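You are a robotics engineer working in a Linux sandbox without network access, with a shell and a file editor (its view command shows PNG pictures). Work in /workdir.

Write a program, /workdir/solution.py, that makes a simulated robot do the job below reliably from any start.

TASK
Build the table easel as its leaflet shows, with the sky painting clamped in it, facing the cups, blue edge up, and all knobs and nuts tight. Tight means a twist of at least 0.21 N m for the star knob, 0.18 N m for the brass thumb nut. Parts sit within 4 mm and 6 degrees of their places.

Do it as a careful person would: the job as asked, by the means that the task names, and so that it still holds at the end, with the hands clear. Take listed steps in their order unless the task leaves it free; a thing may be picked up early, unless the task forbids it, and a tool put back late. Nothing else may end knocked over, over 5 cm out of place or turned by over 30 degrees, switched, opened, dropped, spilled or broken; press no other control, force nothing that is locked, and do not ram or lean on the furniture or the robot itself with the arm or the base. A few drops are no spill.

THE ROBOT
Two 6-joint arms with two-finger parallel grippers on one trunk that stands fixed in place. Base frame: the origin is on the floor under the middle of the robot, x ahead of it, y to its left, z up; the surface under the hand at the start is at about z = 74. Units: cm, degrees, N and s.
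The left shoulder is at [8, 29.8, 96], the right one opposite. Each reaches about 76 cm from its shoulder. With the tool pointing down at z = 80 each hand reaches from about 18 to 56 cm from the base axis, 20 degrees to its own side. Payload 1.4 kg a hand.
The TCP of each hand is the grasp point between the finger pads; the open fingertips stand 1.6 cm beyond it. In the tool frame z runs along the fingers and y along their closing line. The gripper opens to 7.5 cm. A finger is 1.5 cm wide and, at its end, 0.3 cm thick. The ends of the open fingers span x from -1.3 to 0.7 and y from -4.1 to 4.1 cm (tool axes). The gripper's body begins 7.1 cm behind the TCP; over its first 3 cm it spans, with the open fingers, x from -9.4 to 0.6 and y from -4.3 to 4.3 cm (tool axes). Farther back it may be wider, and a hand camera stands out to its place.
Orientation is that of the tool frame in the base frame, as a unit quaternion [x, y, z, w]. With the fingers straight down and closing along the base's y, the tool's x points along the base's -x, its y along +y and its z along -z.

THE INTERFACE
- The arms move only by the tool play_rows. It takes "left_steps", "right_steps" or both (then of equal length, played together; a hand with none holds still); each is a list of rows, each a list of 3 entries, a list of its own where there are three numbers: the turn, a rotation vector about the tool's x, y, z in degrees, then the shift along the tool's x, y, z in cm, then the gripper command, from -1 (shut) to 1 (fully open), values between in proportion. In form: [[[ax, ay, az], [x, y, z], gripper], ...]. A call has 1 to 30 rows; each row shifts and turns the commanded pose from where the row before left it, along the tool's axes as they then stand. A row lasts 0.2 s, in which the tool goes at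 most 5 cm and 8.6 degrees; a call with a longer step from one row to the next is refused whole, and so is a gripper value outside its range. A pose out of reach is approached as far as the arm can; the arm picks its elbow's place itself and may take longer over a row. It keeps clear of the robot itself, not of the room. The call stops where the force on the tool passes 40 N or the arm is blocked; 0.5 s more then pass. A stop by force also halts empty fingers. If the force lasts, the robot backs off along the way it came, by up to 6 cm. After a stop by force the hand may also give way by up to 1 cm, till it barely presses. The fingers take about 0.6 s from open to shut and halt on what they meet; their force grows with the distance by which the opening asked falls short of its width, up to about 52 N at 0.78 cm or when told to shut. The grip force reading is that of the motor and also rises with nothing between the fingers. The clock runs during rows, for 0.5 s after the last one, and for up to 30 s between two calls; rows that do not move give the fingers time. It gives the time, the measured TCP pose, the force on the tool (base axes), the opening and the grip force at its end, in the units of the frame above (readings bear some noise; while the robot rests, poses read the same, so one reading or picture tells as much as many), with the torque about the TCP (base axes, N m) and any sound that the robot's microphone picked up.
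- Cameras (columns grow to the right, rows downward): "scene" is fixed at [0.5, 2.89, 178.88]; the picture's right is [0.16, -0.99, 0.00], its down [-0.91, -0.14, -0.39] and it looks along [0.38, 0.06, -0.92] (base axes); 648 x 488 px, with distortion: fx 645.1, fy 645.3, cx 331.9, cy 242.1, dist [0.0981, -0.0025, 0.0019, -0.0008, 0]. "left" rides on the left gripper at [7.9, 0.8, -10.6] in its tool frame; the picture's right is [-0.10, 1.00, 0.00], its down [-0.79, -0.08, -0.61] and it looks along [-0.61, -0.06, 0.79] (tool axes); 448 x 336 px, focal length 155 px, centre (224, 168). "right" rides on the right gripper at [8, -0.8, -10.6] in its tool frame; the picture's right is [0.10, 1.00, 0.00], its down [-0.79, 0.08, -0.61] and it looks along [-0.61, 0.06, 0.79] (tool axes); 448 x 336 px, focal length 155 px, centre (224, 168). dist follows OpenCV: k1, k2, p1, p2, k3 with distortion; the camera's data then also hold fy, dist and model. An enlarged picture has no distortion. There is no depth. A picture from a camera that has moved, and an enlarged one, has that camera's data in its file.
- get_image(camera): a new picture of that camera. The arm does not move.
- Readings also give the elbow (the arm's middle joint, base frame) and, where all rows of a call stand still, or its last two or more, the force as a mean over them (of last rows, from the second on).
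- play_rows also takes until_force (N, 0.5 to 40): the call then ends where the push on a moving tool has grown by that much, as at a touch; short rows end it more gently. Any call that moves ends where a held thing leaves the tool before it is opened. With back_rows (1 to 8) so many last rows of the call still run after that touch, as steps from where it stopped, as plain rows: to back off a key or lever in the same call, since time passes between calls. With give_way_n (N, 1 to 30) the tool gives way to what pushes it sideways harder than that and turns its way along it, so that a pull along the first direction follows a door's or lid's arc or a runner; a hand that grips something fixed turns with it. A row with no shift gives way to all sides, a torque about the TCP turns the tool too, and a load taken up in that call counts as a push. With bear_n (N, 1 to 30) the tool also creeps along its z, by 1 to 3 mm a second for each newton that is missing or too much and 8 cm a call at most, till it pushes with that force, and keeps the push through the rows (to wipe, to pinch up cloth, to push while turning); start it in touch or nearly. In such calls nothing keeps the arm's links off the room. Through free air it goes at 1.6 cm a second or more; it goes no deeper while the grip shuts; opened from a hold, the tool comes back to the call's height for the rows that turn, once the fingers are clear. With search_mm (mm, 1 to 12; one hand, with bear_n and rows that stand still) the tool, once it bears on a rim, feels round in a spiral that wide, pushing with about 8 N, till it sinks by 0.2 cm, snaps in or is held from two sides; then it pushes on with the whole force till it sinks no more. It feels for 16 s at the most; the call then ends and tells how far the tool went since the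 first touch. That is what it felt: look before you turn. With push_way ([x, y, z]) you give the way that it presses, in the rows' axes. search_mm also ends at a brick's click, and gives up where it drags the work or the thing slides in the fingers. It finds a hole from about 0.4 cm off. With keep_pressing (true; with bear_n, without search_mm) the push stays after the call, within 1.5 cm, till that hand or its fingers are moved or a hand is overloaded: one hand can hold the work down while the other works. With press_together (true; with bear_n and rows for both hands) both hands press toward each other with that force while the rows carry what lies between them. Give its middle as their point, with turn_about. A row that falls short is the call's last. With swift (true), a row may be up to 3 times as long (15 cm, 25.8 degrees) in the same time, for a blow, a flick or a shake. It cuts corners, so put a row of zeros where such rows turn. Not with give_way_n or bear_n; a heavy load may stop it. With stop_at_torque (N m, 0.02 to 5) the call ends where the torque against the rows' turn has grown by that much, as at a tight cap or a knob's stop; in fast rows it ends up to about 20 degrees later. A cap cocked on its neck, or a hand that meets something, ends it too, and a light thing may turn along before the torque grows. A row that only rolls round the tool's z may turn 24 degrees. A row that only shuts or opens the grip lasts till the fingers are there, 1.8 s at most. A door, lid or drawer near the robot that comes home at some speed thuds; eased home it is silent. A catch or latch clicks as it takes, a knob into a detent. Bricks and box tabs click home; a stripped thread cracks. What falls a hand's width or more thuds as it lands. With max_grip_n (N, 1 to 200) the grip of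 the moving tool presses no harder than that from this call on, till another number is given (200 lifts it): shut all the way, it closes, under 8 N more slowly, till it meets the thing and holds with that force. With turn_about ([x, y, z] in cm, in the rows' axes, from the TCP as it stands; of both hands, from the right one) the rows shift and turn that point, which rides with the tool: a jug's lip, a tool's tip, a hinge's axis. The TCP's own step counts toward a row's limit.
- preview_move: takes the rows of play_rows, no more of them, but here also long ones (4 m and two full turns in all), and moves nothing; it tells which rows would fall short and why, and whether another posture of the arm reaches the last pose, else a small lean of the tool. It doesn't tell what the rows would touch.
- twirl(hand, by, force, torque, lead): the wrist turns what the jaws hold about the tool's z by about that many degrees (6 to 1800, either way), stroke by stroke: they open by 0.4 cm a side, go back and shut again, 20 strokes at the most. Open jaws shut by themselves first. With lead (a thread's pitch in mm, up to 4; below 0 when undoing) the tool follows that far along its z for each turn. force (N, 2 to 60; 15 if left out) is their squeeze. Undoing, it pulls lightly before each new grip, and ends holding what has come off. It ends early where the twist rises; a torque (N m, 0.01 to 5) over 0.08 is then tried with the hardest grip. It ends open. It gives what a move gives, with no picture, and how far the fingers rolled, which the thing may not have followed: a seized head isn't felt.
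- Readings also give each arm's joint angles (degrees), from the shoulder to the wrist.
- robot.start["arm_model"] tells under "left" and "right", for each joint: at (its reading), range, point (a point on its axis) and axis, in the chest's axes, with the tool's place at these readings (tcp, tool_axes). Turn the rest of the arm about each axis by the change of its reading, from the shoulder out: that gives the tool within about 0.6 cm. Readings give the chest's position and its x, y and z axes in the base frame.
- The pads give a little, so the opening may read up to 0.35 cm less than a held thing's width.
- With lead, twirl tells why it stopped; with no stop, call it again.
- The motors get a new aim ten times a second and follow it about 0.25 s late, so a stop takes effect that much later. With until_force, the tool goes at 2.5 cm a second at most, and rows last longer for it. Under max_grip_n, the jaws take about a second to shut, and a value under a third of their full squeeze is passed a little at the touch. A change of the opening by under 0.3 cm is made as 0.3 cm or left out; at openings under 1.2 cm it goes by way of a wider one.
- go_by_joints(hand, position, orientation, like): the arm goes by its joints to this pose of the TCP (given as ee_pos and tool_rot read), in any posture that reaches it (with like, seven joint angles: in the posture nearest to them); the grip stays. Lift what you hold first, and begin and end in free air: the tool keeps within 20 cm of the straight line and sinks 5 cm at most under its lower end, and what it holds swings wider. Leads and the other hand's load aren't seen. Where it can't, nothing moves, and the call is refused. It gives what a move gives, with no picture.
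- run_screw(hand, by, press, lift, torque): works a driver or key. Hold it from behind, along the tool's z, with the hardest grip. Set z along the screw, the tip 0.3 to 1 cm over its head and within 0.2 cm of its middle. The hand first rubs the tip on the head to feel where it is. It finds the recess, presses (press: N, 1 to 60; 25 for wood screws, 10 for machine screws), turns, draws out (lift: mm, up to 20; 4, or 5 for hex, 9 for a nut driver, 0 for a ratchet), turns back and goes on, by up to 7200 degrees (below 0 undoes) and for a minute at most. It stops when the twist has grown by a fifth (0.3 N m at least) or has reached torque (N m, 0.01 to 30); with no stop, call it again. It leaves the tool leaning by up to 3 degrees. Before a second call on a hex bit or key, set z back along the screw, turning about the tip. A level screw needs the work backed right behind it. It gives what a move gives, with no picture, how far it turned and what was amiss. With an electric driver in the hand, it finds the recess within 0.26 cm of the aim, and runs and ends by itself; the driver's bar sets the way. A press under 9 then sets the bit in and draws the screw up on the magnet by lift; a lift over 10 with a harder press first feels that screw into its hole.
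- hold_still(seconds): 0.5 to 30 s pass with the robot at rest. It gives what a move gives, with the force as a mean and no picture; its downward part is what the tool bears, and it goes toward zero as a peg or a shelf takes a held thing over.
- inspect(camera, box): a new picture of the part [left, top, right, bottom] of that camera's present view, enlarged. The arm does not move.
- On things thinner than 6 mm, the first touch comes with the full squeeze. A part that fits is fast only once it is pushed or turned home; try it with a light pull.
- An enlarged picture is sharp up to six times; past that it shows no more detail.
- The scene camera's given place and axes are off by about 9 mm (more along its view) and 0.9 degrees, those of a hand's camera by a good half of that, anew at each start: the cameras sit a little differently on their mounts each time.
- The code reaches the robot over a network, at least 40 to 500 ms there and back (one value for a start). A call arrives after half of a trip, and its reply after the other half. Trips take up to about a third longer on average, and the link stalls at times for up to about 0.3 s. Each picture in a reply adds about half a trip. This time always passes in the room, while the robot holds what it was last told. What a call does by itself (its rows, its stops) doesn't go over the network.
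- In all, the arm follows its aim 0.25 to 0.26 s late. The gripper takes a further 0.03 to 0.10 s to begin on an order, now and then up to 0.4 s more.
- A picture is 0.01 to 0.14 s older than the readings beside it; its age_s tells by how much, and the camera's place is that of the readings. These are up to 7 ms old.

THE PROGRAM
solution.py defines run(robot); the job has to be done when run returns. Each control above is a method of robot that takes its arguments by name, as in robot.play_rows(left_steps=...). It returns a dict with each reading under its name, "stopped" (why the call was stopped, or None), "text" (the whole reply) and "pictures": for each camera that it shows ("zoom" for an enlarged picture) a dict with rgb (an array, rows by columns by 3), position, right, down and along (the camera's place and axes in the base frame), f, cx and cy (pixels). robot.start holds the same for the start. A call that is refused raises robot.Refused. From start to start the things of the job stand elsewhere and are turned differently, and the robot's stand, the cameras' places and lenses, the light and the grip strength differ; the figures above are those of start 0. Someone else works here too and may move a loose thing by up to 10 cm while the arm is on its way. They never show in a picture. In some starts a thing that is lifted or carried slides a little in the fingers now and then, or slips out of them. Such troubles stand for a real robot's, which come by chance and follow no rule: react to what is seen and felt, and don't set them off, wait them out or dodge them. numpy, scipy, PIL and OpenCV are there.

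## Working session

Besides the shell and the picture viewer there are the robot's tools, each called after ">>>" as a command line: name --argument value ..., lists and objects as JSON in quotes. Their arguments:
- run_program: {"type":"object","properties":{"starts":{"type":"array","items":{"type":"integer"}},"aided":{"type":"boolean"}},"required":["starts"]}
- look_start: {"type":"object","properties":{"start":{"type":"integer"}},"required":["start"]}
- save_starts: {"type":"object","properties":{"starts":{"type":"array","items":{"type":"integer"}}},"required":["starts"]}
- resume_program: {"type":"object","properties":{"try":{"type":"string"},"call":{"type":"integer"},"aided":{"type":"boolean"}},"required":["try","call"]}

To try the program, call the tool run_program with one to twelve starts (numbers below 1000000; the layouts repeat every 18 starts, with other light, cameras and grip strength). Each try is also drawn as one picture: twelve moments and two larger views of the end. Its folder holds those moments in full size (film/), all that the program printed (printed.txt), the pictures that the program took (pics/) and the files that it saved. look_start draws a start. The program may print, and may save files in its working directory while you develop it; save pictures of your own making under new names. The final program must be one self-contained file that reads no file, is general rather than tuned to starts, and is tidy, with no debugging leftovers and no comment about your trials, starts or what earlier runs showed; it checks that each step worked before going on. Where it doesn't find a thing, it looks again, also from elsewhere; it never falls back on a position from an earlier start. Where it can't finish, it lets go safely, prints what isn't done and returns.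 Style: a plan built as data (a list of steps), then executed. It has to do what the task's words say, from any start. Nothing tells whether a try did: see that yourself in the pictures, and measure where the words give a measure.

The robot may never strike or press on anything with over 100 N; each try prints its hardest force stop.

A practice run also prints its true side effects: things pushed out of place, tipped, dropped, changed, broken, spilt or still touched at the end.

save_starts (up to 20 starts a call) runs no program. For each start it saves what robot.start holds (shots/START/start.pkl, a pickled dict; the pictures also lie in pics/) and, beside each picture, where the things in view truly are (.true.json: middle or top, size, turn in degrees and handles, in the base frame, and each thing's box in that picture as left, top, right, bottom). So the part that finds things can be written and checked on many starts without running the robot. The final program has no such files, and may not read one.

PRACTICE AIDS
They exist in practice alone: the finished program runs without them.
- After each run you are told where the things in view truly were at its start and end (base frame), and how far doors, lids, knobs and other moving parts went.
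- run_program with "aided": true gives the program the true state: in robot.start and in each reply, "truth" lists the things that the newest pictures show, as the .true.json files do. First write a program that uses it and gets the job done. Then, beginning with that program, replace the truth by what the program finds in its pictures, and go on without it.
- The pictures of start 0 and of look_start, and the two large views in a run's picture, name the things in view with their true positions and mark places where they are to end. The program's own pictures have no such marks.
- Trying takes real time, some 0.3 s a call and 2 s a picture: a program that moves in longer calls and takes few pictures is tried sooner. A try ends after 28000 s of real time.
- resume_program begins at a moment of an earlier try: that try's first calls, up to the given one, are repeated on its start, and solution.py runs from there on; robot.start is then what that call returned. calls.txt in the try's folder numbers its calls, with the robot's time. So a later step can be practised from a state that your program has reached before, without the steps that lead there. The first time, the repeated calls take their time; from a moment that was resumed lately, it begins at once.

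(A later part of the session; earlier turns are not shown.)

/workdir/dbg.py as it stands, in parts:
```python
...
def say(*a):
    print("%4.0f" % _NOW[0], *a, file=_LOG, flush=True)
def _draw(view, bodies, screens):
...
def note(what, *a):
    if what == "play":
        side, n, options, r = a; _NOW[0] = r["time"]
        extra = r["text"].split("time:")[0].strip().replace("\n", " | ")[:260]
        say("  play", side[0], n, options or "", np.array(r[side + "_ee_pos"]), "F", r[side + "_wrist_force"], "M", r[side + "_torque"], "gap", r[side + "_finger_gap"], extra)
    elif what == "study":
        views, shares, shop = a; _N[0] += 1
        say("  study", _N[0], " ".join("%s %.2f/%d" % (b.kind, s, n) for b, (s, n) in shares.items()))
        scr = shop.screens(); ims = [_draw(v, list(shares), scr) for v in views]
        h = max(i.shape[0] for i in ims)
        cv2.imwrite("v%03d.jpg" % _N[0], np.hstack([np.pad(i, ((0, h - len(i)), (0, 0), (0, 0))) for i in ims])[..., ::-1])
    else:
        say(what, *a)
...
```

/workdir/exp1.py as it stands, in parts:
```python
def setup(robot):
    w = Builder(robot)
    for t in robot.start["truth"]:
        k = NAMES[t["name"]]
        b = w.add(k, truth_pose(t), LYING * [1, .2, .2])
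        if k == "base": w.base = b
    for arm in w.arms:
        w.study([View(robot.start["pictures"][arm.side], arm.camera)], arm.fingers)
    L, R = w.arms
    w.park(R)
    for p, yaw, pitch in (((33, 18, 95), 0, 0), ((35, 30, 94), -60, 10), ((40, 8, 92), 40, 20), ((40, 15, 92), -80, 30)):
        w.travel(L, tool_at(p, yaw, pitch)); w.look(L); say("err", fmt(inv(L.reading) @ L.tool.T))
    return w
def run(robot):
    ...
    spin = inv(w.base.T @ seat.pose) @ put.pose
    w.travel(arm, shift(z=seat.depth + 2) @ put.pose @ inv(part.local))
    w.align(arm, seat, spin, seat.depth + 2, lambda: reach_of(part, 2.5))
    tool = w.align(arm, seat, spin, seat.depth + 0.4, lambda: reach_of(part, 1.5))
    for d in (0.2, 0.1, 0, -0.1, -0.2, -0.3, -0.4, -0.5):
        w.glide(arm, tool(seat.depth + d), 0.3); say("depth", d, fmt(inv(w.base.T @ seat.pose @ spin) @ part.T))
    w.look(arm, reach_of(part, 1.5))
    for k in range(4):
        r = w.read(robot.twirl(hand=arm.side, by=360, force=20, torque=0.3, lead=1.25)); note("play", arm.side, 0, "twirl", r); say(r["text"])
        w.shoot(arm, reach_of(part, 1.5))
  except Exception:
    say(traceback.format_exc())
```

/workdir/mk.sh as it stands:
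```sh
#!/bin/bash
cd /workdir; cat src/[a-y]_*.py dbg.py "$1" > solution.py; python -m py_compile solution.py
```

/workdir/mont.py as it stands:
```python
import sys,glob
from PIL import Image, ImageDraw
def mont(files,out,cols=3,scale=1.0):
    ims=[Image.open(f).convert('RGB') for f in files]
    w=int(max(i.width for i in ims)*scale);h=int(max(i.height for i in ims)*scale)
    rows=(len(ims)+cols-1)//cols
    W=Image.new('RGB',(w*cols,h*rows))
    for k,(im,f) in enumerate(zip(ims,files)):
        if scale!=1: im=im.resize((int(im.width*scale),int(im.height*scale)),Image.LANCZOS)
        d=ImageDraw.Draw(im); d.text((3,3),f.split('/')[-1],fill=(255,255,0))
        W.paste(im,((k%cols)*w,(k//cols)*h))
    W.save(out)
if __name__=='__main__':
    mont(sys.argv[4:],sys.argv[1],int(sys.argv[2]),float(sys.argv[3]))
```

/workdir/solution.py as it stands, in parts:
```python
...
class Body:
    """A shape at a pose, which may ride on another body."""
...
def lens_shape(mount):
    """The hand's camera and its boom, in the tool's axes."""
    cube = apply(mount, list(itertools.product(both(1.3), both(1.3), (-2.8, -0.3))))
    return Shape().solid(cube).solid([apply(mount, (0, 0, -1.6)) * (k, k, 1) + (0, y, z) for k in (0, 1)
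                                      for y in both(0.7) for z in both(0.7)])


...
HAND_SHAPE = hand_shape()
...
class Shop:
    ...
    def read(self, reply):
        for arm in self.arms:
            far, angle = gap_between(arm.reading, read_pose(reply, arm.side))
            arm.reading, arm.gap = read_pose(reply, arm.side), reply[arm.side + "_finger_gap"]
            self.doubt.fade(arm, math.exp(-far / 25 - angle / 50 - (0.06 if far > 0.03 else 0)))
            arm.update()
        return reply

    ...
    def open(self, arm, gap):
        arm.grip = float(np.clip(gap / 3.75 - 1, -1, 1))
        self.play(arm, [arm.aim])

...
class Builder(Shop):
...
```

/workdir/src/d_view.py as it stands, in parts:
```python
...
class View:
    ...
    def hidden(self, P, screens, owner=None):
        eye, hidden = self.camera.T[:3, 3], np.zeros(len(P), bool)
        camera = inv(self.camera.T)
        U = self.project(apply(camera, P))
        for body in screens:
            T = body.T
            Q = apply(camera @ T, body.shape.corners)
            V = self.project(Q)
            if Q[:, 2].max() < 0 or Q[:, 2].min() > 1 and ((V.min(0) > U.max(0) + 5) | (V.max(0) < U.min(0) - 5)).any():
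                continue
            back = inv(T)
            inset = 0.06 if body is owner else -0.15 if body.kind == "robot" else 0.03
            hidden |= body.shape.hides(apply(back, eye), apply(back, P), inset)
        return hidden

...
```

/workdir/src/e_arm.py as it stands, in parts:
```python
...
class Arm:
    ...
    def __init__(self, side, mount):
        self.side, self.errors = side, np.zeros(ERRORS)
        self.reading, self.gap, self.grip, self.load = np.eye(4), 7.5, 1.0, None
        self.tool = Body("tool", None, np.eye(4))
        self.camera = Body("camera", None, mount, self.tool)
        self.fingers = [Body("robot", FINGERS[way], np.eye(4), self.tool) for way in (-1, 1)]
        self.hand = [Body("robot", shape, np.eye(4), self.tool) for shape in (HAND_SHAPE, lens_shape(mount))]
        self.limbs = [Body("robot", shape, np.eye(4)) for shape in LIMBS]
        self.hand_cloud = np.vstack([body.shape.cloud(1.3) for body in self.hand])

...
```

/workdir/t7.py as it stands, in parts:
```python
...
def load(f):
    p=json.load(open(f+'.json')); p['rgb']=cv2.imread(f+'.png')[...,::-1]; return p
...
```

>>> run_program --starts '[12]' --aided true

```text
start 12: the program ran to its end; ended at 169 s after 100 calls; force stops 8, the hardest at 44 N; side effects: none; picture: runs/012_start12/film.png
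truly, at the start (base frame, cm): easel base middle [40.6, 16.6, 77.5], turned -91.0 degrees; foot beam middle [22.0, 17.4, 75.8], turned -90.0 degrees; easel upright middle [41.8, 34.0, 74.9], turned -88.0 degrees; ledge peg middle [60.2, -1.2, 76.4], turned 69.0 degrees; dipper cup middle [25.9, -18.6, 75.7], turned 143.0 degrees; easel upright middle [35.6, 38.2, 74.9], turned -90.0 degrees; ledge peg middle [58.4, 4.7, 76.4], turned -95.0 degrees; dipper cup middle [36.3, -25.4, 75.7], turned 110.0 degrees; canvas ledge middle [35.6, 43.6, 76.0], turned 0.0 degrees; sky painting middle [49.1, -12.6, 81.3], turned -92.0 degrees; top clamp middle [39.5, -11.3, 75.1], turned 82.0 degrees; head rail middle [24.4, -5.4, 74.6], turned -92.0 degrees; star knob middle [31.4, -3.9, 74.7], turned 71.0 degrees; brass thumb nut middle [55.0, 15.6, 74.7], turned 171.0 degrees; star knob middle [29.3, 17.0, 74.7], turned 69.0 degrees; brass thumb nut middle [52.1, 2.7, 74.7], turned 126.0 degrees
truly, at the end (base frame, cm): easel base middle [40.7, 16.8, 77.5], turned -91.0 degrees; foot beam middle [38.4, 16.6, 77.8], turned -93.0 degrees; easel upright middle [41.8, 34.1, 74.9], turned -88.0 degrees; ledge peg middle [60.2, -1.2, 76.4], turned 69.0 degrees; dipper cup middle [25.9, -18.6, 75.7], turned 143.0 degrees; easel upright middle [35.6, 38.2, 74.9], turned -90.0 degrees; ledge peg middle [58.4, 4.7, 76.4], turned -95.0 degrees; dipper cup middle [36.3, -25.4, 75.7], turned 110.0 degrees; canvas ledge middle [35.6, 43.6, 76.0], turned 0.0 degrees; sky painting middle [49.1, -12.6, 81.3], turned -92.0 degrees; top clamp middle [39.5, -11.3, 75.1], turned 82.0 degrees; head rail middle [24.4, -5.4, 74.6], turned -92.0 degrees; star knob middle [52.4, 31.7, 75.6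], turned 48.0 degrees; brass thumb nut middle [55.0, 15.6, 74.7], turned 171.0 degrees; star knob middle [29.3, 17.0, 74.7], turned 69.0 degrees; brass thumb nut middle [52.1, 2.7, 74.7], turned 126.0 degrees
```

```bash
cd /workdir && d=$(ls -d runs/*|tail -1); echo $d; cut -c1-240 $d/log.txt | head -130
```

```text
runs/012_start12
   0   study 1 robot 0.00/0 robot 0.00/0
   0   study 2 robot 1.00/56 robot 1.00/53
   4   play r 16  [ 16.91 -50.06  99.86] F [2.5, -1.4, 0.8] M [-0.01, -0.01, -0.02] gap 7.51 
   6   play l 4  [32.96 17.89 95.12] F [0.5, -1.6, 1.5] M [0.01, 0.05, 0.04] gap 7.51 
   6   study 3 base 0.89/210 beam 0.72/195 upright 0.98/117 cup 1.00/13 upright 0.92/181 cup 0.86/28 ledge 0.71/257 painting 0.85/138 clamp 0.93/141 rail 0.89/166 knob 0.94/36 nut 0.59/17 knob 0.94/36
   6 err [-0.24  0.45 -0.3 ] [-1.4 -1.3 -1.6]
   9   play l 11  [34.93 29.65 93.5 ] F [2.1, -1.0, 0.9] M [0.06, 0.02, 0.04] gap 7.51 
   9   study 4 base 0.94/211 beam 0.98/193 upright 0.83/173 peg 0.89/9 upright 1.00/128 peg 0.79/14 ledge 0.91/90 painting 0.33/18 clamp 0.76/34 rail 0.89/28 knob 0.93/28 nut 0.57/14
   9 err [ 0.09  0.17 -0.41] [-1.1  0.6 -1.4]
  14   play l 19  [39.66  7.54 91.94] F [-0.2, 0.0, 1.0] M [0.02, 0.07, -0.04] gap 7.51 
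  14   study 5 base 0.69/314 beam 0.99/82 upright 0.98/125 peg 0.86/21 upright 0.94/171 peg 0.91/22 ledge 0.69/147 painting 0.70/160 clamp 0.89/46 nut 0.60/20 knob 0.95/56 nut 0.89/28
  14 err [-0.43  0.13 -0.24] [-0.9 -1.8 -1.7]
  19   play l 19  [39.88 14.95 91.39] F [1.9, -0.2, 0.1] M [0.03, 0.02, 0.03] gap 7.51 
  19   study 6 base 0.92/147 beam 0.83/172 peg 0.79/19 cup 1.00/11 peg 0.86/22 cup 0.85/20 painting 0.71/83 clamp 0.84/75 rail 0.91/66 knob 0.96/23 nut 0.88/43 knob 0.82/61 nut 0.73/22
  19 err [ 0.28  0.18 -0.27] [-0.7  1.  -1.7]
  19 choose 2.814131789838922 0.06144142150878906 left [0.1  0.   2.95] [  0. 180.   0.]
  21   play l 1  [39.9  14.94 91.39] F [3.0, -0.7, -0.3] M [0.07, 0.03, 0.03] gap 5.0 
  23   play l 9  [21.61 17.02 81.39] F [2.0, -0.8, 0.0] M [0.0, 0.03, -0.03] gap 5.0 
  24   play l 1  [21.56 17.13 81.16] F [0.4, 0.9, 1.8] M [0.03, 0.0, -0.03] gap 5.0 
  24   study 7 base 0.86/301 beam 1.00/209 painting 0.75/170 clamp 0.65/17 knob 0.82/50 nut 0.42/33
  26   play l 5  [21.51 17.06 80.11] F [1.5, 0.6, 1.0] M [0.01, 0.06, -0.05] gap 5.0 
  27   play l 4  [21.54 17.04 78.57] F [1.9, -0.1, 0.1] M [-0.01, 0.06, -0.07] gap 5.0 
  27   study 8 base 0.89/306 beam 1.00/203 painting 0.87/107 clamp 0.74/31 knob 0.75/56 nut 0.55/38
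  28   play l 1  [21.61 16.95 77.74] F [-0.5, 0.8, 0.4] M [0.06, 0.03, -0.03] gap 5.0 
  29   play l 1  [21.61 16.96 77.74] F [-0.8, -0.1, 1.4] M [-0.02, -0.01, 0.01] gap 5.0 
  30   play l 1  [21.61 16.96 77.74] F [0.5, 0.0, 2.1] M [0.01, -0.01, 0.0] gap 5.0 
  31   play l 5  [21.55 16.87 77.15] F [-0.5, 1.6, 2.2] M [0.05, 0.02, 0.03] gap 5.0 
  33   play l 4  [21.57 16.89 76.78] F [-1.0, 0.9, 2.0] M [0.02, 0.0, -0.01] gap 5.0 
  34   play l 1  [21.57 16.89 76.78] F [0.1, 0.6, 1.1] M [0.03, 0.01, 0.03] gap 5.0 
  34   play l 1  [21.56 16.89 76.78] F [0.8, 0.1, 1.2] M [0.02, 0.08, -0.02] gap 5.0 
  36   play l 2 {'max_grip_n': 60} [21.61 16.87 76.74] F [0.3, 2.9, 5.0] M [-0.5, 0.07, 0.03] gap 3.94 
  36 in hand [-0.04  0.06 -0.2 ] [-0.1  0.2  0.2]
  38   play l 7  [21.73 16.8  81.28] F [0.8, 0.8, -4.1] M [0.02, -0.02, -0.01] gap 3.94 
  38   study 9 base 0.00/0 beam 0.00/0 painting 0.00/0 clamp 0.00/0 knob 0.00/0 nut 0.00/0
  38 lifted [0. 0. 0.] [0. 0. 0.]
  43   play l 21  [44.12 15.98 85.34] F [-0.3, -0.6, -0.4] M [0.01, -0.01, 0.05] gap 3.94 
  44   play l 1  [44.02 16.1  85.  ] F [1.3, -0.9, -0.9] M [0.07, 0.0, 0.03] gap 3.94 
  44   play l 1  [44.14 16.05 85.08] F [-3.1, 1.9, -1.5] M [0.06, -0.01, 0.04] gap 3.94 
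  44   study 10 base 0.00/0 beam 0.00/0 peg 0.00/0 peg 0.00/0 rail 0.00/0 nut 0.00/0 knob 0.00/0
  44 align 6.7 [ 0.03 -0.03 -0.05] [-0.1 -0.   0.1]
  46   play l 1  [44.3  16.06 85.16] F [-4.2, 1.3, -2.0] M [0.01, -0.03, 0.05] gap 3.94 
  46   play l 1  [44.02 16.12 84.9 ] F [5.1, -3.0, -2.8] M [0.01, 0.04, -0.03] gap 3.94 
  47   play l 1  [44.24 16.02 85.11] F [-2.2, 1.2, -2.0] M [0.03, 0.0, 0.03] gap 3.94 
  49   play l 4  [44.19 16.12 84.39] F [0.3, -0.6, -0.4] M [0.05, 0.02, -0.02] gap 3.94 
  50   play l 1  [44.13 16.07 83.96] F [-3.4, 1.9, -1.7] M [-0.02, 0.04, 0.01] gap 3.94 
  50   study 11 base 0.00/0 beam 0.00/0 peg 0.00/0 peg 0.00/0 rail 0.00/0 nut 0.00/0 knob 0.00/0
  50 align 5.6000000000000005 [ 0.01 -0.05 -0.07] [-0.2  0.1 -0.1]
  51   play l 1  [44.14 16.06 83.96] F [-1.8, 1.6, -1.3] M [0.01, 0.05, -0.01] gap 3.94 
  52   play l 1  [44.24 16.1  83.92] F [2.6, -1.7, -2.2] M [0.01, 0.05, 0.0] gap 3.94 
  52   play l 1  [44.24 16.11 83.93] F [0.4, -0.5, -2.3] M [0.02, 0.03, 0.04] gap 3.94 
  53   play l 1  [44.21 16.05 84.04] F [4.2, -1.8, -3.0] M [0.0, -0.02, -0.01] gap 3.94 
  55   play l 7 {'until_force': 8} [44.18 16.18 83.64] F [0.6, -1.0, 0.3] M [0.05, 0.0, 0.04] gap 3.94 
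  55 depth [-0.1   0.01  5.21] [0.2 0.1 0.1]
  58   play l 19  [44.04 16.2  83.55] F [-2.7, 0.4, 5.2] M [-0.04, -0.06, -0.02] gap 3.94 
  62   play l 19  [44.04 16.24 83.52] F [-1.2, -0.6, 7.8] M [-0.08, -0.05, -0.02] gap 3.94 
  62 depth 0.1 [-0.23 -0.09  5.11] [1.2 1.7 0.1]
  66   play l 20  [44.06 16.29 83.44] F [-1.6, -0.9, 10.7] M [-0.28, -0.1, -0.05] gap 3.94 
  66 depth -0.1 [-0.3  -0.05  5.03] [1.6 1.9 0.1]
  69   play l 20  [44.07 16.3  83.44] F [-1.5, -1.7, 11.1] M [-0.39, -0.13, 0.03] gap 3.94 
  69 depth -0.3 [-0.32 -0.04  5.03] [1.5 2.2 0.1]
  72   play l 21  [44.07 16.3  83.45] F [-0.8, -1.9, 10.4] M [-0.3, -0.1, -0.01] gap 3.94 
  72 depth -0.5 [-0.33 -0.04  5.05] [1.4 2.4 0.1]
  76   play l 22  [44.07 16.32 83.44] F [-1.9, -1.6, 11.0] M [-0.34, -0.16, -0.08] gap 3.94 
  76 depth -0.7 [-0.37 -0.03  5.04] [1.7 2.8 0.1]
  79   play l 20  [44.08 16.33 83.43] F [-0.3, -1.7, 11.7] M [-0.39, -0.16, 0.0] gap 3.94 
  79 depth -0.3 [-0.39 -0.02  5.03] [1.7 3.  0.2]
  82   play l 19  [44.08 16.34 83.43] F [-0.1, -1.8, 12.9] M [-0.5, -0.14, -0.1] gap 3.94 
  82 depth 0 [-0.4  -0.02  5.03] [1.7 3.  0.2]
  83   play l 1  [43.73 16.5  83.17] F [-0.9, -0.7, 1.4] M [0.0, -0.04, -0.01] gap 5.37 
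  85   play l 7  [43.37 16.63 87.61] F [-0.1, -0.1, -2.7] M [0.03, -0.04, 0.01] gap 5.37 
  85   study 12 base 0.73/211 beam 0.10/192 peg 0.92/24 clamp 0.40/15 nut 1.00/36 knob 0.92/38
  85 seated [-0.02  3.75  1.8 ] [ 0.  0. -0.]
  85 choose 2.2747965985837646 left [0.1 0.  1.8] [  0. 180.   0.]
  87   play l 1  [43.4  16.61 87.69] F [0.0, -0.1, -0.9] M [0.01, 0.0, 0.02] gap 4.35 
  91   play l 16  [31.09 -4.15 80.53] F [0.4, 0.1, 1.5] M [0.09, -0.03, -0.03] gap 4.35 
  92   play l 1  [31.15 -4.25 80.1 ] F [-2.7, 3.7, 0.9] M [0.04, -0.03, -0.05] gap 4.35 
  92   study 13 base 0.72/242 beam 0.05/132 peg 0.85/34 cup 0.79/47 peg 0.89/44 painting 0.78/152 clamp 0.96/56 rail 0.68/190 knob 0.92/51 nut 0.76/37
  94   play l 5  [31.23 -4.38 77.49] F [-2.8, 2.9, 1.1] M [0.07, -0.01, 0.0] gap 4.35 
  94   study 14 base 0.71/207 beam 0.33/66 peg 0.82/40 cup 0.77/47 peg 0.90/29 painting 0.96/103 clamp 1.00/26 rail 0.61/225 knob 0.86/180 nut 0.67/43
  95   play l 1  [31.07 -4.43 76.77] F [1.3, -0.2, 1.4] M [0.01, 0.0, 0.02] gap 4.35 
  96   play l 1  [31.18 -4.39 76.81] F [-3.7, 3.7, 0.4] M [-0.01, -0.01, 0.03] gap 4.35 
  98   play l 5  [31.15 -4.31 75.86] F [-1.0, 0.6, 1.3] M [0.03, 0.04, 0.0] gap 4.35 
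  98   play l 1  [31.13 -4.3  75.75] F [-3.9, 5.0, 2.5] M [-0.09, -0.02, 0.04] gap 4.35 
  99   play l 1  [31.17 -4.28 75.74] F [-2.2, 5.0, 4.3] M [-0.02, -0.05, 0.01] gap 4.35 
 101   play l 2 {'max_grip_n': 60} [31.14 -4.37 75.76] F [-2.5, 3.0, 4.4] M [0.0, -0.04, 0.01] gap 3.06 
 101 in hand [ 0.   -0.04 -0.1 ] [0.1 0.3 0.2]
 103   play l 7  [31.27 -4.45 79.81] F [-2.0, 0.1, -1.8] M [-0.02, 0.01, 0.04] gap 3.06 
 103   study 15 base 0.00/0 beam 0.00/0 peg 0.00/0 cup 0.00/0 peg 0.00/0 painting 0.00/0 clamp 0.00/0 rail 0.00/0 knob 0.00/0 nut 0.00/0
 103 lifted [0. 0. 0.] [0. 0. 0.]
 109   play l 24  [44.7  26.21 84.76] F [4.7, -1.3, -0.8] M [-0.01, 0.02, 0.01] gap 3.06 
 110   play l 1  [44.69 26.26 84.71] F [-2.6, -0.9, -0.4] M [0.01, -0.01, 0.0] gap 3.06 
 111   play l 1  [44.57 26.33 84.53] F [5.8, -0.5, -1.1] M [0.01, 0.05, -0.04] gap 3.06 
 112   play l 1  [44.76 26.22 84.8 ] F [-4.7, -0.1, -0.2] M [-0.01, -0.02, -0.02] gap 3.06 
 112   play l 1  [44.62 26.3  84.66] F [1.3, -1.3, 0.6] M [-0.02, 0.06, -0.02] gap 3.06 
 112   study 16 base 0.00/0 beam 0.00/0 upright 0.00/0 peg 0.00/0 upright 0.00/0 peg 0.00/0 ledge 0.00/0 painting 0.00/0 clamp 0.00/0 knob 0.00/0 nut 0.00/0 nut 0.00/0
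 112 align 3.6 [-0.    0.03  0.04] [0.  0.  0.2]
 114   play l 4  [44.57 26.28 83.14] F [-0.3, -0.2, 0.9] M [0.0, 0.01, -0.03] gap 3.06 
 115   play l 1  [44.59 26.33 82.93] F [-5.1, 0.0, -0.6] M [0.03, -0.03, 0.05] gap 3.06 
 116   play l 1  [44.66 26.21 82.97] F [1.2, 0.1, -0.9] M [-0.04, 0.05, -0.06] gap 3.06 
 116   study 17 base 0.00/0 beam 0.00/0 upright 0.00/0 peg 0.00/0 upright 0.00/0 peg 0.00/0 ledge 0.00/0 painting 0.00/0 knob 0.00/0 nut 0.00/0 nut 0.00/0
 116 align 2.0 [ 0.03 -0.06 -0.05] [ 0.  -0.1 -0.2]
 118   play l 1  [44.66 26.23 82.96] F [0.0, -0.7, 0.2] M [0.0, 0.03, -0.02] gap 3.06 
 119   play l 1  [44.62 26.25 83.01] F [-4.8, 1.3, 0.7] M [0.01, -0.06, 0.03] gap 3.06 
 119   play l 1  [44.51 26.24 82.93] F [2.0, -0.6, -0.4] M [0.03, 0.03, -0.02] gap 3.06 
 119 depth 0.2 [-0.13 -0.03  1.91] [0.1 0.3 0.3]
 120   play l 1  [44.52 26.25 82.89] F [-2.5, 0.4, 0.8] M [0.0, 0.03, 0.02] gap 3.06 
 120 depth 0.1 [-0.12 -0.02  1.87] [0.1 0.3 0.3]
 121   play l 1  [44.53 26.25 82.75] F [0.8, 0.2, 0.4] M [0.01, 0.0, 0.02] gap 3.06 
 121 depth 0 [-0.11 -0.02  1.73] [0.1 0.3 0.3]
 122   play l 1  [44.5  26.28 82.68] F [0.4, 0.0, 1.2] M [0.03, 0.03, 0.04] gap 3.06 
 122 depth -0.1 [-0.14  0.01  1.66] [0.  0.2 0.3]
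 123   play l 1  [44.5  26.28 82.56] F [-3.5, 0.7, -0.1] M [0.01, 0.04, -0.01] gap 3.06 
 123 depth -0.2 [-0.14  0.01  1.54] [0.  0.3 0.3]
 123   play l 1  [44.52 26.29 82.52] F [-0.7, 0.3, 2.3] M [-0.01, 0.01, 0.0] gap 3.06 
 123 depth -0.3 [-0.12  0.02  1.5 ] [0.  0.2 0.3]
 124   play l 1  [44.52 26.23 82.51] F [-3.1, 0.5, 2.8] M [0.05, 0.02, 0.01] gap 3.06 
 124 depth -0.4 [-0.12 -0.04  1.49] [0.  0.3 0.2]
 125   play l 1  [44.49 26.27 82.49] F [-0.9, 0.3, 4.0] M [0.01, 0.0, -0.01] gap 3.06 
 125 depth -0.5 [-0.15 -0.    1.47] [0.  0.3 0.3]
 125   study 18 base 0.00/0 beam 0.00/0 upright 0.00/0 peg 0.00/0 upright 0.00/0 peg 0.00/0 ledge 0.00/0 painting 0.00/0 knob 0.00/0 nut 0.00/0 nut 0.00/0
 149   play l 0 twirl [45.2  25.81 82.19] F [0.8, -1.6, 3.0] M [-0.06, 0.09, 0.05] gap 0.65 
 149 time: 148.8
left_ee_pos: [45.2, 25.81, 82.19]
left_tool_rot: [0.561, 0.827, -0.022, -0.006]
left_wrist_force: [0.8, -1.6, 3.0]
left_mean force: [1.24, -0.73, 2.74]
left_torque: [-0.06, 0.09, 0.05]
left_finger_gap: 0.65
left_grasp_force: 32.8
left_joint angles: [10.7, 40.3, 0.0, 86.4, 54.8, 87.9, -57.7]
```

```bash
cd /workdir && cat >> dbg.py <<'E'
class Rec:
    """logs replies so that a run can be replayed offline"""
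    def __init__(self, robot):
        self.robot, self.start, self.Refused = robot, robot.start, robot.Refused
        self.f = open("replies.pkl", "wb"); self.save("start", {}, robot.start)
    def save(self, name, k, r):
        r = dict(r); r["pictures"] = {c: dict(p, rgb=cv2.imencode(".png", p["rgb"])[1]) for c, p in (r.get("pictures") or {}).items()}
        pickle.dump((name, k, r), self.f); self.f.flush()
    def __getattr__(self, name):
        def call(**k):
            r = getattr(self.robot, name)(**k); self.save(name, k, r); _C[0] += 1; return r
        return call
_C = [0]
E
python - <<'E'
s=open('/workdir/dbg.py').read()
s=s.replace('''extra = r["text"].split("time:")[0].strip().replace("\\n", " | ")[:260]''','''extra = " | ".join(l for l in r["text"].split("\\n") if l and not l.startswith(("time", "left_", "right_", "chest", "truth")))[:300]''')
s=s.replace('print("%4.0f" % _NOW[0]','print("%4.0f #%d" % (_NOW[0], _C[0])')
open('/workdir/dbg.py','w').write(s)
s=open('/workdir/exp1.py').read().replace('w = Builder(robot)','w = Builder(Rec(robot))').replace('robot.twirl','w.robot.twirl').replace('; say(r["text"])','')
open('/workdir/exp1.py','w').write(s)
s=open('/workdir/src/d_view.py').read()
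s=s.replace('''        for body in screens:
            T = body.T
''','''        for body in screens:
            if body.kind == "lens" and body.parent is self.camera.parent:
                continue
            T = body.T
''')
open('/workdir/src/d_view.py','w').write(s)
s=open('/workdir/src/e_arm.py').read()
s=s.replace('''[Body("robot", shape, np.eye(4), self.tool) for shape in (HAND_SHAPE, lens_shape(mount))]''','''[Body("robot", HAND_SHAPE, np.eye(4), self.tool), Body("lens", lens_shape(mount), np.eye(4), self.tool)]''')
open('/workdir/src/e_arm.py','w').write(s)
E
cat > replay.py <<'E'
"""python -i replay.py RUNDIR [script]: runs the try's own solution.py (or the given one) against the logged replies"""
import sys,os,pickle,cv2
class End(BaseException): pass
class Replay:
    Refused=type('Refused',(Exception,),{})
    def __init__(s,d,stop=10**9):
        s.f=open(d+'/replies.pkl','rb'); s.n=-1; s.stop=stop; s.start=s.next('start')
    def next(s,name):
        s.n+=1
        if s.n>s.stop: raise End()
        try: n,k,r=pickle.load(s.f)
        except EOFError: raise End()
        if n!=name: print('diverged at',s.n,n,name); raise End()
        for p in r['pictures'].values(): p['rgb']=cv2.imdecode(p['rgb'],1)
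        return r
    def __getattr__(s,name): return lambda **k: s.next(name)
def replay(d,stop=10**9,src=None):
    d=os.path.abspath(d); code=open(src or d+'/solution.py').read(); os.makedirs('/workdir/tmp/replay',exist_ok=True); os.chdir('/workdir/tmp/replay')
    G={}; exec(compile(code,'solution.py','exec'),G); G['Rec']=lambda r:r
    init=G['Shop'].__init__
    def spy(self,robot): G['W']=self; init(self,robot)
    G['Shop'].__init__=spy
    try: G['run'](Replay(d,stop))
    except End: pass
    os.chdir('/workdir'); return G
E
./mk.sh exp1.py
```

```text
(no output)
```

>>> run_program --starts '[12]' --aided true

```text
start 12: the program ran to its end; ended at 242 s after 108 calls; force stops 0; side effects: easel knob0 is still touched; picture: runs/013_start12/film.png
truly, at the start (base frame, cm): easel base middle [40.6, 16.6, 77.5], turned -91.0 degrees; foot beam middle [22.0, 17.4, 75.8], turned -90.0 degrees; easel upright middle [41.8, 34.0, 74.9], turned -88.0 degrees; ledge peg middle [60.2, -1.2, 76.4], turned 69.0 degrees; dipper cup middle [25.9, -18.6, 75.7], turned 143.0 degrees; easel upright middle [35.6, 38.2, 74.9], turned -90.0 degrees; ledge peg middle [58.4, 4.7, 76.4], turned -95.0 degrees; dipper cup middle [36.3, -25.4, 75.7], turned 110.0 degrees; canvas ledge middle [35.6, 43.6, 76.0], turned 0.0 degrees; sky painting middle [49.1, -12.6, 81.3], turned -92.0 degrees; top clamp middle [39.5, -11.3, 75.1], turned 82.0 degrees; head rail middle [24.4, -5.4, 74.6], turned -92.0 degrees; star knob middle [31.4, -3.9, 74.7], turned 71.0 degrees; brass thumb nut middle [55.0, 15.6, 74.7], turned 171.0 degrees; star knob middle [29.3, 17.0, 74.7], turned 69.0 degrees; brass thumb nut middle [52.1, 2.7, 74.7], turned 126.0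 degrees
truly, at the end (base frame, cm): easel base middle [40.7, 16.6, 77.5], turned -92.0 degrees; foot beam middle [44.5, 16.4, 77.8], turned -92.0 degrees; easel upright middle [41.8, 34.0, 74.9], turned -88.0 degrees; ledge peg middle [60.2, -1.2, 76.4], turned 69.0 degrees; dipper cup middle [25.9, -18.6, 75.7], turned 143.0 degrees; easel upright middle [35.6, 38.2, 74.9], turned -90.0 degrees; ledge peg middle [58.4, 4.7, 76.4], turned -95.0 degrees; dipper cup middle [36.3, -25.4, 75.7], turned 110.0 degrees; canvas ledge middle [35.6, 43.6, 76.0], turned 0.0 degrees; sky painting middle [49.1, -12.6, 81.3], turned -92.0 degrees; top clamp middle [39.5, -11.3, 75.1], turned 82.0 degrees; head rail middle [24.4, -5.4, 74.6], turned -92.0 degrees; star knob middle [44.8, 26.4, 81.1], turned -25.0 degrees; brass thumb nut middle [55.0, 15.6, 74.7], turned 171.0 degrees; star knob middle [29.3, 17.0, 74.7], turned 69.0 degrees; brass thumb nut middle [52.1, 2.7, 74.7], turned 126.0 degrees
```

```bash
cd /workdir && d=$(ls -d runs/*|tail -1); echo $d; grep -v 'play . [0-9]*  .*gap [0-9.]* $' $d/log.txt | cut -c1-330 | head -80
```

```text
runs/013_start12
   0 #0   study 1 robot 0.98/48 robot 1.00/48
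   0 #0   study 2 robot 1.00/56 robot 1.00/53
   4 #1   play r 16  [ 16.9  -50.09  99.87] F [1.5, -0.6, -1.0] M [-0.02, -0.03, 0.02] gap 7.51 right joints allow a turn about the tool's z of: [130.0, -120.0]
   6 #2   play l 4  [32.95 17.93 95.14] F [-0.9, -0.6, 1.3] M [0.0, 0.04, 0.03] gap 7.51 left joints allow a turn about the tool's z of: [140.0, -100.0]
   6 #3   study 3 base 0.92/197 beam 0.70/194 upright 0.98/118 cup 0.92/13 upright 0.92/180 peg 0.00/0 cup 0.82/28 ledge 0.72/257 painting 0.86/129 clamp 0.94/141 rail 0.89/166 knob 0.94/36 nut 0.53/17 knob 0.89/36
   6 #3 err [-0.27  0.15  0.12] [-1.4 -1.1 -1.5]
   9 #4   play l 11  [34.93 29.84 93.82] F [2.5, -0.8, 0.6] M [0.07, 0.01, 0.03] gap 7.51 left joints allow a turn about the tool's z of: [50.0, -190.0]
   9 #5   study 4 base 0.96/207 beam 0.97/190 upright 0.84/173 upright 1.00/129 peg 0.64/14 ledge 0.79/95 painting 0.64/11 clamp 0.79/33 rail 0.92/25 knob 0.89/27 nut 0.57/14
   9 #5 err [ 0.01 -0.04 -0.02] [-0.8  0.6 -1.4]
  14 #6   play l 16  [39.54  7.73 92.35] F [-3.6, 3.7, -1.5] M [-0.04, 0.0, -0.04] gap 7.51 left joints allow a turn about the tool's z of: [200.0, -40.0]
  14 #7   study 5 base 0.67/309 beam 0.98/88 upright 0.97/125 peg 0.85/20 upright 0.94/170 peg 0.85/20 ledge 0.71/145 painting 0.72/159 clamp 0.91/45 nut 0.60/20 knob 0.95/55 nut 0.93/28
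  14 #7 err [-0.52 -0.07  0.14] [-0.7 -1.7 -1.8]
  19 #8   play l 19  [40.03 15.01 91.79] F [0.7, -0.3, 0.0] M [0.04, 0.05, 0.05] gap 7.51 left joints allow a turn about the tool's z of: [50.0, -190.0]
  19 #9   study 6 base 0.92/147 beam 0.84/170 peg 0.79/19 cup 1.00/9 peg 0.82/22 cup 0.85/20 painting 0.77/81 clamp 0.86/74 rail 0.83/66 knob 0.91/23 nut 0.88/42 knob 0.85/59 nut 0.73/22
  19 #9 err [ 0.23 -0.03  0.01] [-0.6  1.  -1.8]
  19 #9 choose 2.8834350886938696 0.058823347091674805 left [0.1  0.   2.95] [  0. 180.   0.]
  20 #10   play l 1  [39.97 15.   91.8 ] F [3.4, -0.4, -0.2] M [0.07, 0.01, 0.01] gap 5.0 left joints allow a turn about the tool's z of: [50.0, -190.0]
  22 #11   play l 9  [21.83 17.1  81.63] F [1.2, -0.5, 0.8] M [0.02, 0.05, -0.02] gap 5.0 left joints allow a turn about the tool's z of: [10.0, -180.0]
  23 #12   play l 1  [21.76 17.26 81.43] F [-0.6, 1.6, 0.6] M [0.01, 0.02, -0.01] gap 5.0 left joints allow a turn about the tool's z of: [0.0, -180.0]
  23 #13   study 7 base 0.89/297 beam 1.00/209 painting 0.76/173 clamp 0.84/25 knob 0.82/49 nut 0.38/32
  26 #14   play l 5  [21.76 16.97 78.71] F [0.3, 1.1, 1.5] M [0.0, 0.04, -0.02] gap 5.0 left joints allow a turn about the tool's z of: [0.0, -180.0]
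  26 #15   study 8 base 0.84/313 beam 1.00/198 painting 0.90/109 clamp 0.74/47 knob 0.78/55 nut 0.54/37
  26 #16   play l 1  [21.78 16.92 77.97] F [0.2, 0.6, 2.3] M [-0.01, 0.01, 0.0] gap 5.0 left joints allow a turn about the tool's z of: [0.0, -180.0]
  28 #17   play l 5  [21.76 16.93 76.69] F [0.0, 0.3, 1.1] M [0.07, 0.0, 0.04] gap 5.0 left joints allow a turn about the tool's z of: [0.0, -180.0]
  29 #18   play l 1  [21.68 16.9  76.76] F [-0.7, 1.3, -0.4] M [0.0, -0.01, 0.01] gap 5.0 left joints allow a turn about the tool's z of: [0.0, -180.0]
  30 #19   play l 2 {'max_grip_n': 60} [21.68 16.87 76.76] F [0.7, -0.1, 0.0] M [-0.04, 0.04, 0.03] gap 3.94 left joints allow a turn about the tool's z of: [0.0, -180.0]
  30 #19 in hand [-0.06 -0.05  0.02] [-0.1 -0.1  0.1]
  32 #20   play l 7  [21.71 16.81 81.16] F [1.6, -0.9, -3.6] M [0.02, -0.04, -0.05] gap 3.94 left joints allow a turn about the tool's z of: [10.0, -180.0]
  32 #21   study 9 base 0.87/310 beam 0.98/159 painting 0.76/169 clamp 0.78/49 knob 0.80/51 nut 0.34/35
  32 #21 lifted [-0.01 -0.    0.07] [-0.  -0.4  0.2]
  38 #22   play l 21  [44.19 16.03 85.38] F [0.0, 0.0, 0.4] M [-0.01, 0.03, -0.01] gap 3.94 left joints allow a turn about the tool's z of: [40.0, -190.0]
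  38 #23   play l 1  [44.22 16.14 85.18] F [-4.4, 0.2, -1.3] M [0.02, 0.05, 0.01] gap 3.94 left joints allow a turn about the tool's z of: [40.0, -190.0]
  39 #24   play l 1  [44.48 15.99 85.25] F [-4.7, 2.1, -1.9] M [0.0, 0.02, 0.01] gap 3.94 left joints allow a turn about the tool's z of: [40.0, -190.0]
  40 #25   play l 1  [44.53 16.01 85.27] F [2.2, -0.3, -1.8] M [0.01, -0.01, 0.03] gap 3.94 left joints allow a turn about the tool's z of: [40.0, -190.0]
  41 #26   play l 1  [44.2  16.18 85.08] F [4.7, -1.7, -2.6] M [-0.02, 0.03, -0.02] gap 3.94 left joints allow a turn about the tool's z of: [40.0, -190.0]
  41 #27   study 10 base 0.85/169 beam 0.95/161 peg 0.93/27 peg 0.93/27 rail 1.00/8 nut 1.00/39 knob 0.84/44
  41 #27 align 6.7 [ 0.08 -0.2  -0.36] [-0.4  0.1 -0.3]
  42 #28   play l 1  [44.3  16.29 85.29] F [0.1, -0.7, -3.0] M [-0.03, 0.01, -0.04] gap 3.94 left joints allow a turn about the tool's z of: [40.0, -190.0]
  43 #29   play l 1  [44.43 16.23 85.48] F [0.9, -0.1, -4.0] M [-0.08, 0.0, -0.03] gap 3.94 left joints allow a turn about the tool's z of: [40.0, -190.0]
  43 #30   study 11 base 0.85/170 beam 0.96/159 peg 0.88/25 peg 0.81/26 rail 0.92/13 nut 1.00/39 knob 0.91/44
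  43 #30 align 6.7 [0.1  0.07 0.04] [ 0.2  0.  -0. ]
  44 #31   play l 1  [44.42 16.28 85.53] F [5.5, -2.4, -2.0] M [-0.02, 0.02, -0.02] gap 3.94 left joints allow a turn about the tool's z of: [40.0, -190.0]
  45 #32   play l 1  [44.43 16.37 85.55] F [-2.4, 1.1, -2.5] M [-0.03, 0.01, 0.01] gap 3.94 left joints allow a turn about the tool's z of: [40.0, -190.0]
  46 #33   play l 1  [44.33 16.42 85.44] F [3.8, -2.8, -2.2] M [0.05, 0.05, 0.06] gap 3.94 left joints allow a turn about the tool's z of: [40.0, -190.0]
  46 #34   play l 1  [44.29 16.38 85.41] F [-2.6, 0.9, -1.5] M [0.03, -0.01, -0.01] gap 3.94 left joints allow a turn about the tool's z of: [40.0, -190.0]
  46 #35   study 12 base 0.87/167 beam 0.97/159 peg 0.84/25 peg 0.77/26 rail 0.85/13 nut 1.00/39 knob 0.90/42
  46 #35 align 6.7 [-0.06 -0.09  0.01] [-0.1  0.   0.2]
  48 #36   play l 1  [44.45 16.22 85.5 ] F [-4.0, 2.9, -1.7] M [-0.01, 0.0, 0.05] gap 3.94 left joints allow a turn about the tool's z of: [40.0, -190.0]
  48 #37   play l 1  [44.47 16.26 85.47] F [-0.6, 0.5, -0.6] M [-0.02, 0.03, 0.03] gap 3.94 left joints allow a turn about the tool's z of: [40.0, -190.0]
  49 #38   play l 1  [44.17 16.4  85.17] F [4.9, -2.0, -1.5] M [0.05, 0.01, 0.01] gap 3.94 left joints allow a turn about the tool's z of: [40.0, -190.0]
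  50 #39   play l 1  [44.48 16.28 85.45] F [-3.4, -0.3, -1.9] M [0.01, 0.0, 0.03] gap 3.94 left joints allow a turn about the tool's z of: [40.0, -190.0]
  51 #40   play l 4  [44.44 16.3  84.4 ] F [0.9, 0.6, -1.1] M [0.06, 0.01, 0.01] gap 3.94 left joints allow a turn about the tool's z of: [40.0, -190.0]
  52 #41   play l 1  [44.37 16.3  84.29] F [0.5, 0.0, -0.1] M [0.0, 0.01, 0.0] gap 3.94 left joints allow a turn about the tool's z of: [40.0, -190.0]
  52 #42   study 13 base 0.85/171 beam 0.96/159 peg 0.88/26 peg 0.82/28 rail 0.89/9 nut 0.97/40 knob 0.86/44
  52 #42 align 5.6000000000000005 [-0.02  0.02  0.05] [-0.1  0.1 -0.1]
  53 #43   play l 1  [44.32 16.33 84.19] F [0.0, -0.5, -0.8] M [0.02, 0.04, 0.0] gap 3.94 left joints allow a turn about the tool's z of: [40.0, -190.0]
  54 #44   play l 1  [44.31 16.33 84.05] F [-1.3, 0.3, -2.6] M [-0.02, 0.03, -0.04] gap 3.94 left joints allow a turn about the tool's z of: [40.0, -190.0]
  55 #45   play l 1  [44.42 16.21 84.2 ] F [-2.6, 1.1, -3.2] M [0.0, -0.02, -0.02] gap 3.94 left joints allow a turn about the tool's z of: [40.0, -190.0]
  57 #46   play l 7 {'until_force': 8} [44.44 16.25 79.88] F [-1.6, 0.6, -1.1] M [0.03, 0.05, 0.03] gap 3.94 left joints allow a turn about the tool's z of: [40.0, -190.0]
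  57 #46 depth [0.01 0.06 1.25] [ 0.2 -0.   0.1]
  59 #47   play l 5  [44.48 16.2  79.22] F [-1.0, 0.2, -0.7] M [0.03, 0.04, 0.0] gap 3.94 left joints allow a turn about the tool's z of: [40.0, -190.0]
  60 #48   play l 1  [44.45 16.25 78.97] F [0.1, 0.4, 0.2] M [0.05, 0.0, 0.01] gap 3.94 left joints allow a turn about the tool's z of: [40.0, -190.0]
  60 #48 depth 0.1 [-0.    0.07  0.35] [ 0.2 -0.   0.1]
  61 #49   play l 1  [44.44 16.24 78.78] F [-2.5, 1.2, -0.2] M [0.02, 0.02, -0.01] gap 3.94 left joints allow a turn about the tool's z of: [40.0, -190.0]
  61 #49 depth -0.1 [0.   0.04 0.16] [-0.1  0.   0.1]
  61 #50   play l 1  [44.49 16.21 78.71] F [-1.0, -0.4, 1.4] M [-0.19, 0.0, -0.03] gap 3.94 left joints allow a turn about the tool's z of: [40.0, -190.0]
  61 #50 depth -0.3 [0.03 0.1  0.09] [-0.  -0.   0.1]
  62 #51   play l 1  [44.49 16.18 78.6 ] F [-3.8, 2.2, 3.3] M [-0.4, -0.08, -0.04] gap 3.94 left joints allow a turn about the tool's z of: [40.0, -190.0]
  62 #51 depth -0.5 [ 0.06  0.1  -0.02] [-0.  -0.   0.1]
  63 #52   play l 1  [44.46 16.18 78.55] F [-4.1, 1.7, 6.9] M [-0.48, -0.13, -0.13] gap 3.94 left joints allow a turn about the tool's z of: [40.0, -190.0]
  63 #52 depth -0.7 [ 0.06  0.06 -0.07] [-0.1 -0.1  0.1]
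  64 #53   play l 4  [44.48 16.21 78.65] F [3.4, -1.8, 3.7] M [-0.03, -0.08, -0.01] gap 3.94 left joints allow a turn about the tool's z of: [40.0, -190.0]
  64 #53 depth -0.3 [0.03 0.09 0.03] [ 0.1 -0.2  0.1]
  66 #54   play l 4  [44.49 16.17 78.74] F [0.3, -0.7, -1.3] M [0.0, 0.0, -0.02] gap 3.94 left joints allow a turn about the tool's z of: [40.0, -190.0]
  66 #54 depth 0 [0.07 0.1  0.12] [ 0.1 -0.2  0.1]
  67 #55   play l 1  [44.43 16.22 78.67] F [0.9, 0.0, -0.7] M [-0.03, 0.0, 0.03] gap 5.37 left joints allow a turn about the tool's z of: [40.0, -190.0]
  69 #56   play l 8  [44.52 16.18 83.7 ] F [1.1, -0.5, -2.1] M [-0.03, -0.01, 0.02] gap 5.37 left joints allow a turn about the tool's z of: [40.0, -190.0]
  69 #57   study 14 base 0.78/204 beam 0.95/202 peg 1.00/8 peg 0.86/29 nut 0.98/41 knob 0.80/45
  69 #57 seated [-0.01  3.86  1.83] [ 0.  0. -0.]
  69 #57 choose 2.3738824379302423 left [0.1 0.  1.8] [  0. 180.   0.]
```

```bash
cd /workdir && sed -i 's/not l.startswith(("time", "left_", "right_", "chest", "truth")))/not l.startswith(("time", "left_", "right_", "chest", "truth", "left joints", "right joints")))/' dbg.py; d=$(ls -d runs/*|tail -1); sed 's/\(left\|right\) joints allow[^]]*\]//' $d/log.txt | tail -n +81 | grep -v 'play . [0-9]*  .*gap [0-9.]* $' | grep -v study | cut -c1-400; ls $d/pics | grep png | tail -6 | tr '\n' ' '; python mont.py tmp/a.png 4 1 $(ls $d/pics/*.png | tail -8)
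```

```text
  86 #73   play l 2 {'max_grip_n': 60} [31.16 -4.31 75.81] F [2.8, -4.8, 2.4] M [0.09, -0.02, -0.04] gap 3.09 
  86 #73 in hand [-0.02 -0.1   0.06] [ 0.3 -0.7 -0.1]
  88 #76 lifted [ 0.07 -0.   -0.02] [ 0.1 -0.   0. ]
  96 #81 align 3.6 [ 0.09 -0.03  0.  ] [ 0.  -0.4 -0.2]
 102 #88 align 2.0 [-0.01  0.08 -0.05] [ 0.1  0.1 -0. ]
 104 #91 depth 0.2 [ 0.11 -0.03  1.86] [ 0.1  0.  -0.1]
 105 #92 depth 0.1 [ 0.1  -0.04  1.8 ] [ 0.1  0.  -0.2]
 106 #93 depth 0 [ 0.09 -0.04  1.73] [ 0.1  0.  -0.2]
 107 #94 depth -0.1 [ 0.06 -0.05  1.64] [ 0.1  0.  -0.2]
 108 #95 depth -0.2 [ 0.06 -0.06  1.49] [ 0.1  0.  -0.2]
 108 #96 depth -0.3 [ 0.09 -0.05  1.31] [ 0.1  0.  -0.2]
 109 #97 depth -0.4 [ 0.08 -0.06  1.27] [ 0.1  0.1 -0.2]
 110 #98 depth -0.5 [ 0.07 -0.05  1.2 ] [ 0.1  0.1 -0.2]
 141 #101   play l 0 twirl [44.68 26.22 82.24] F [-3.4, -0.2, 1.0] M [-0.05, -0.08, 0.02] gap 3.09 fingers rolled: 126.0 | strokes: 5 | stopped: the arm has no room for the strokes
 174 #103   play l 0 twirl [44.5  25.73 82.35] F [-0.7, -0.2, 2.5] M [0.04, 0.13, 0.02] gap 3.09 fingers rolled: 3.0 | strokes: 3 | stopped: the arm has no room for the strokes
 210 #105   play l 0 twirl [44.34 25.36 82.29] F [0.9, 0.3, 0.6] M [-0.09, -0.05, -0.01] gap 3.03 fingers rolled: 16.0 | strokes: 3 | stopped: the arm has no room for the strokes
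 242 #107   play l 0 twirl [43.82 24.91 82.1 ] F [1.4, -1.8, 0.2] M [0.09, 0.04, 0.0] gap 2.18 fingers rolled: 15.0 | strokes: 2 | stopped: the grip shut on nothing
117_left.png 118_zoom.png 121_zoom.png 124_zoom.png 127_zoom.png 130_zoom.png 
```

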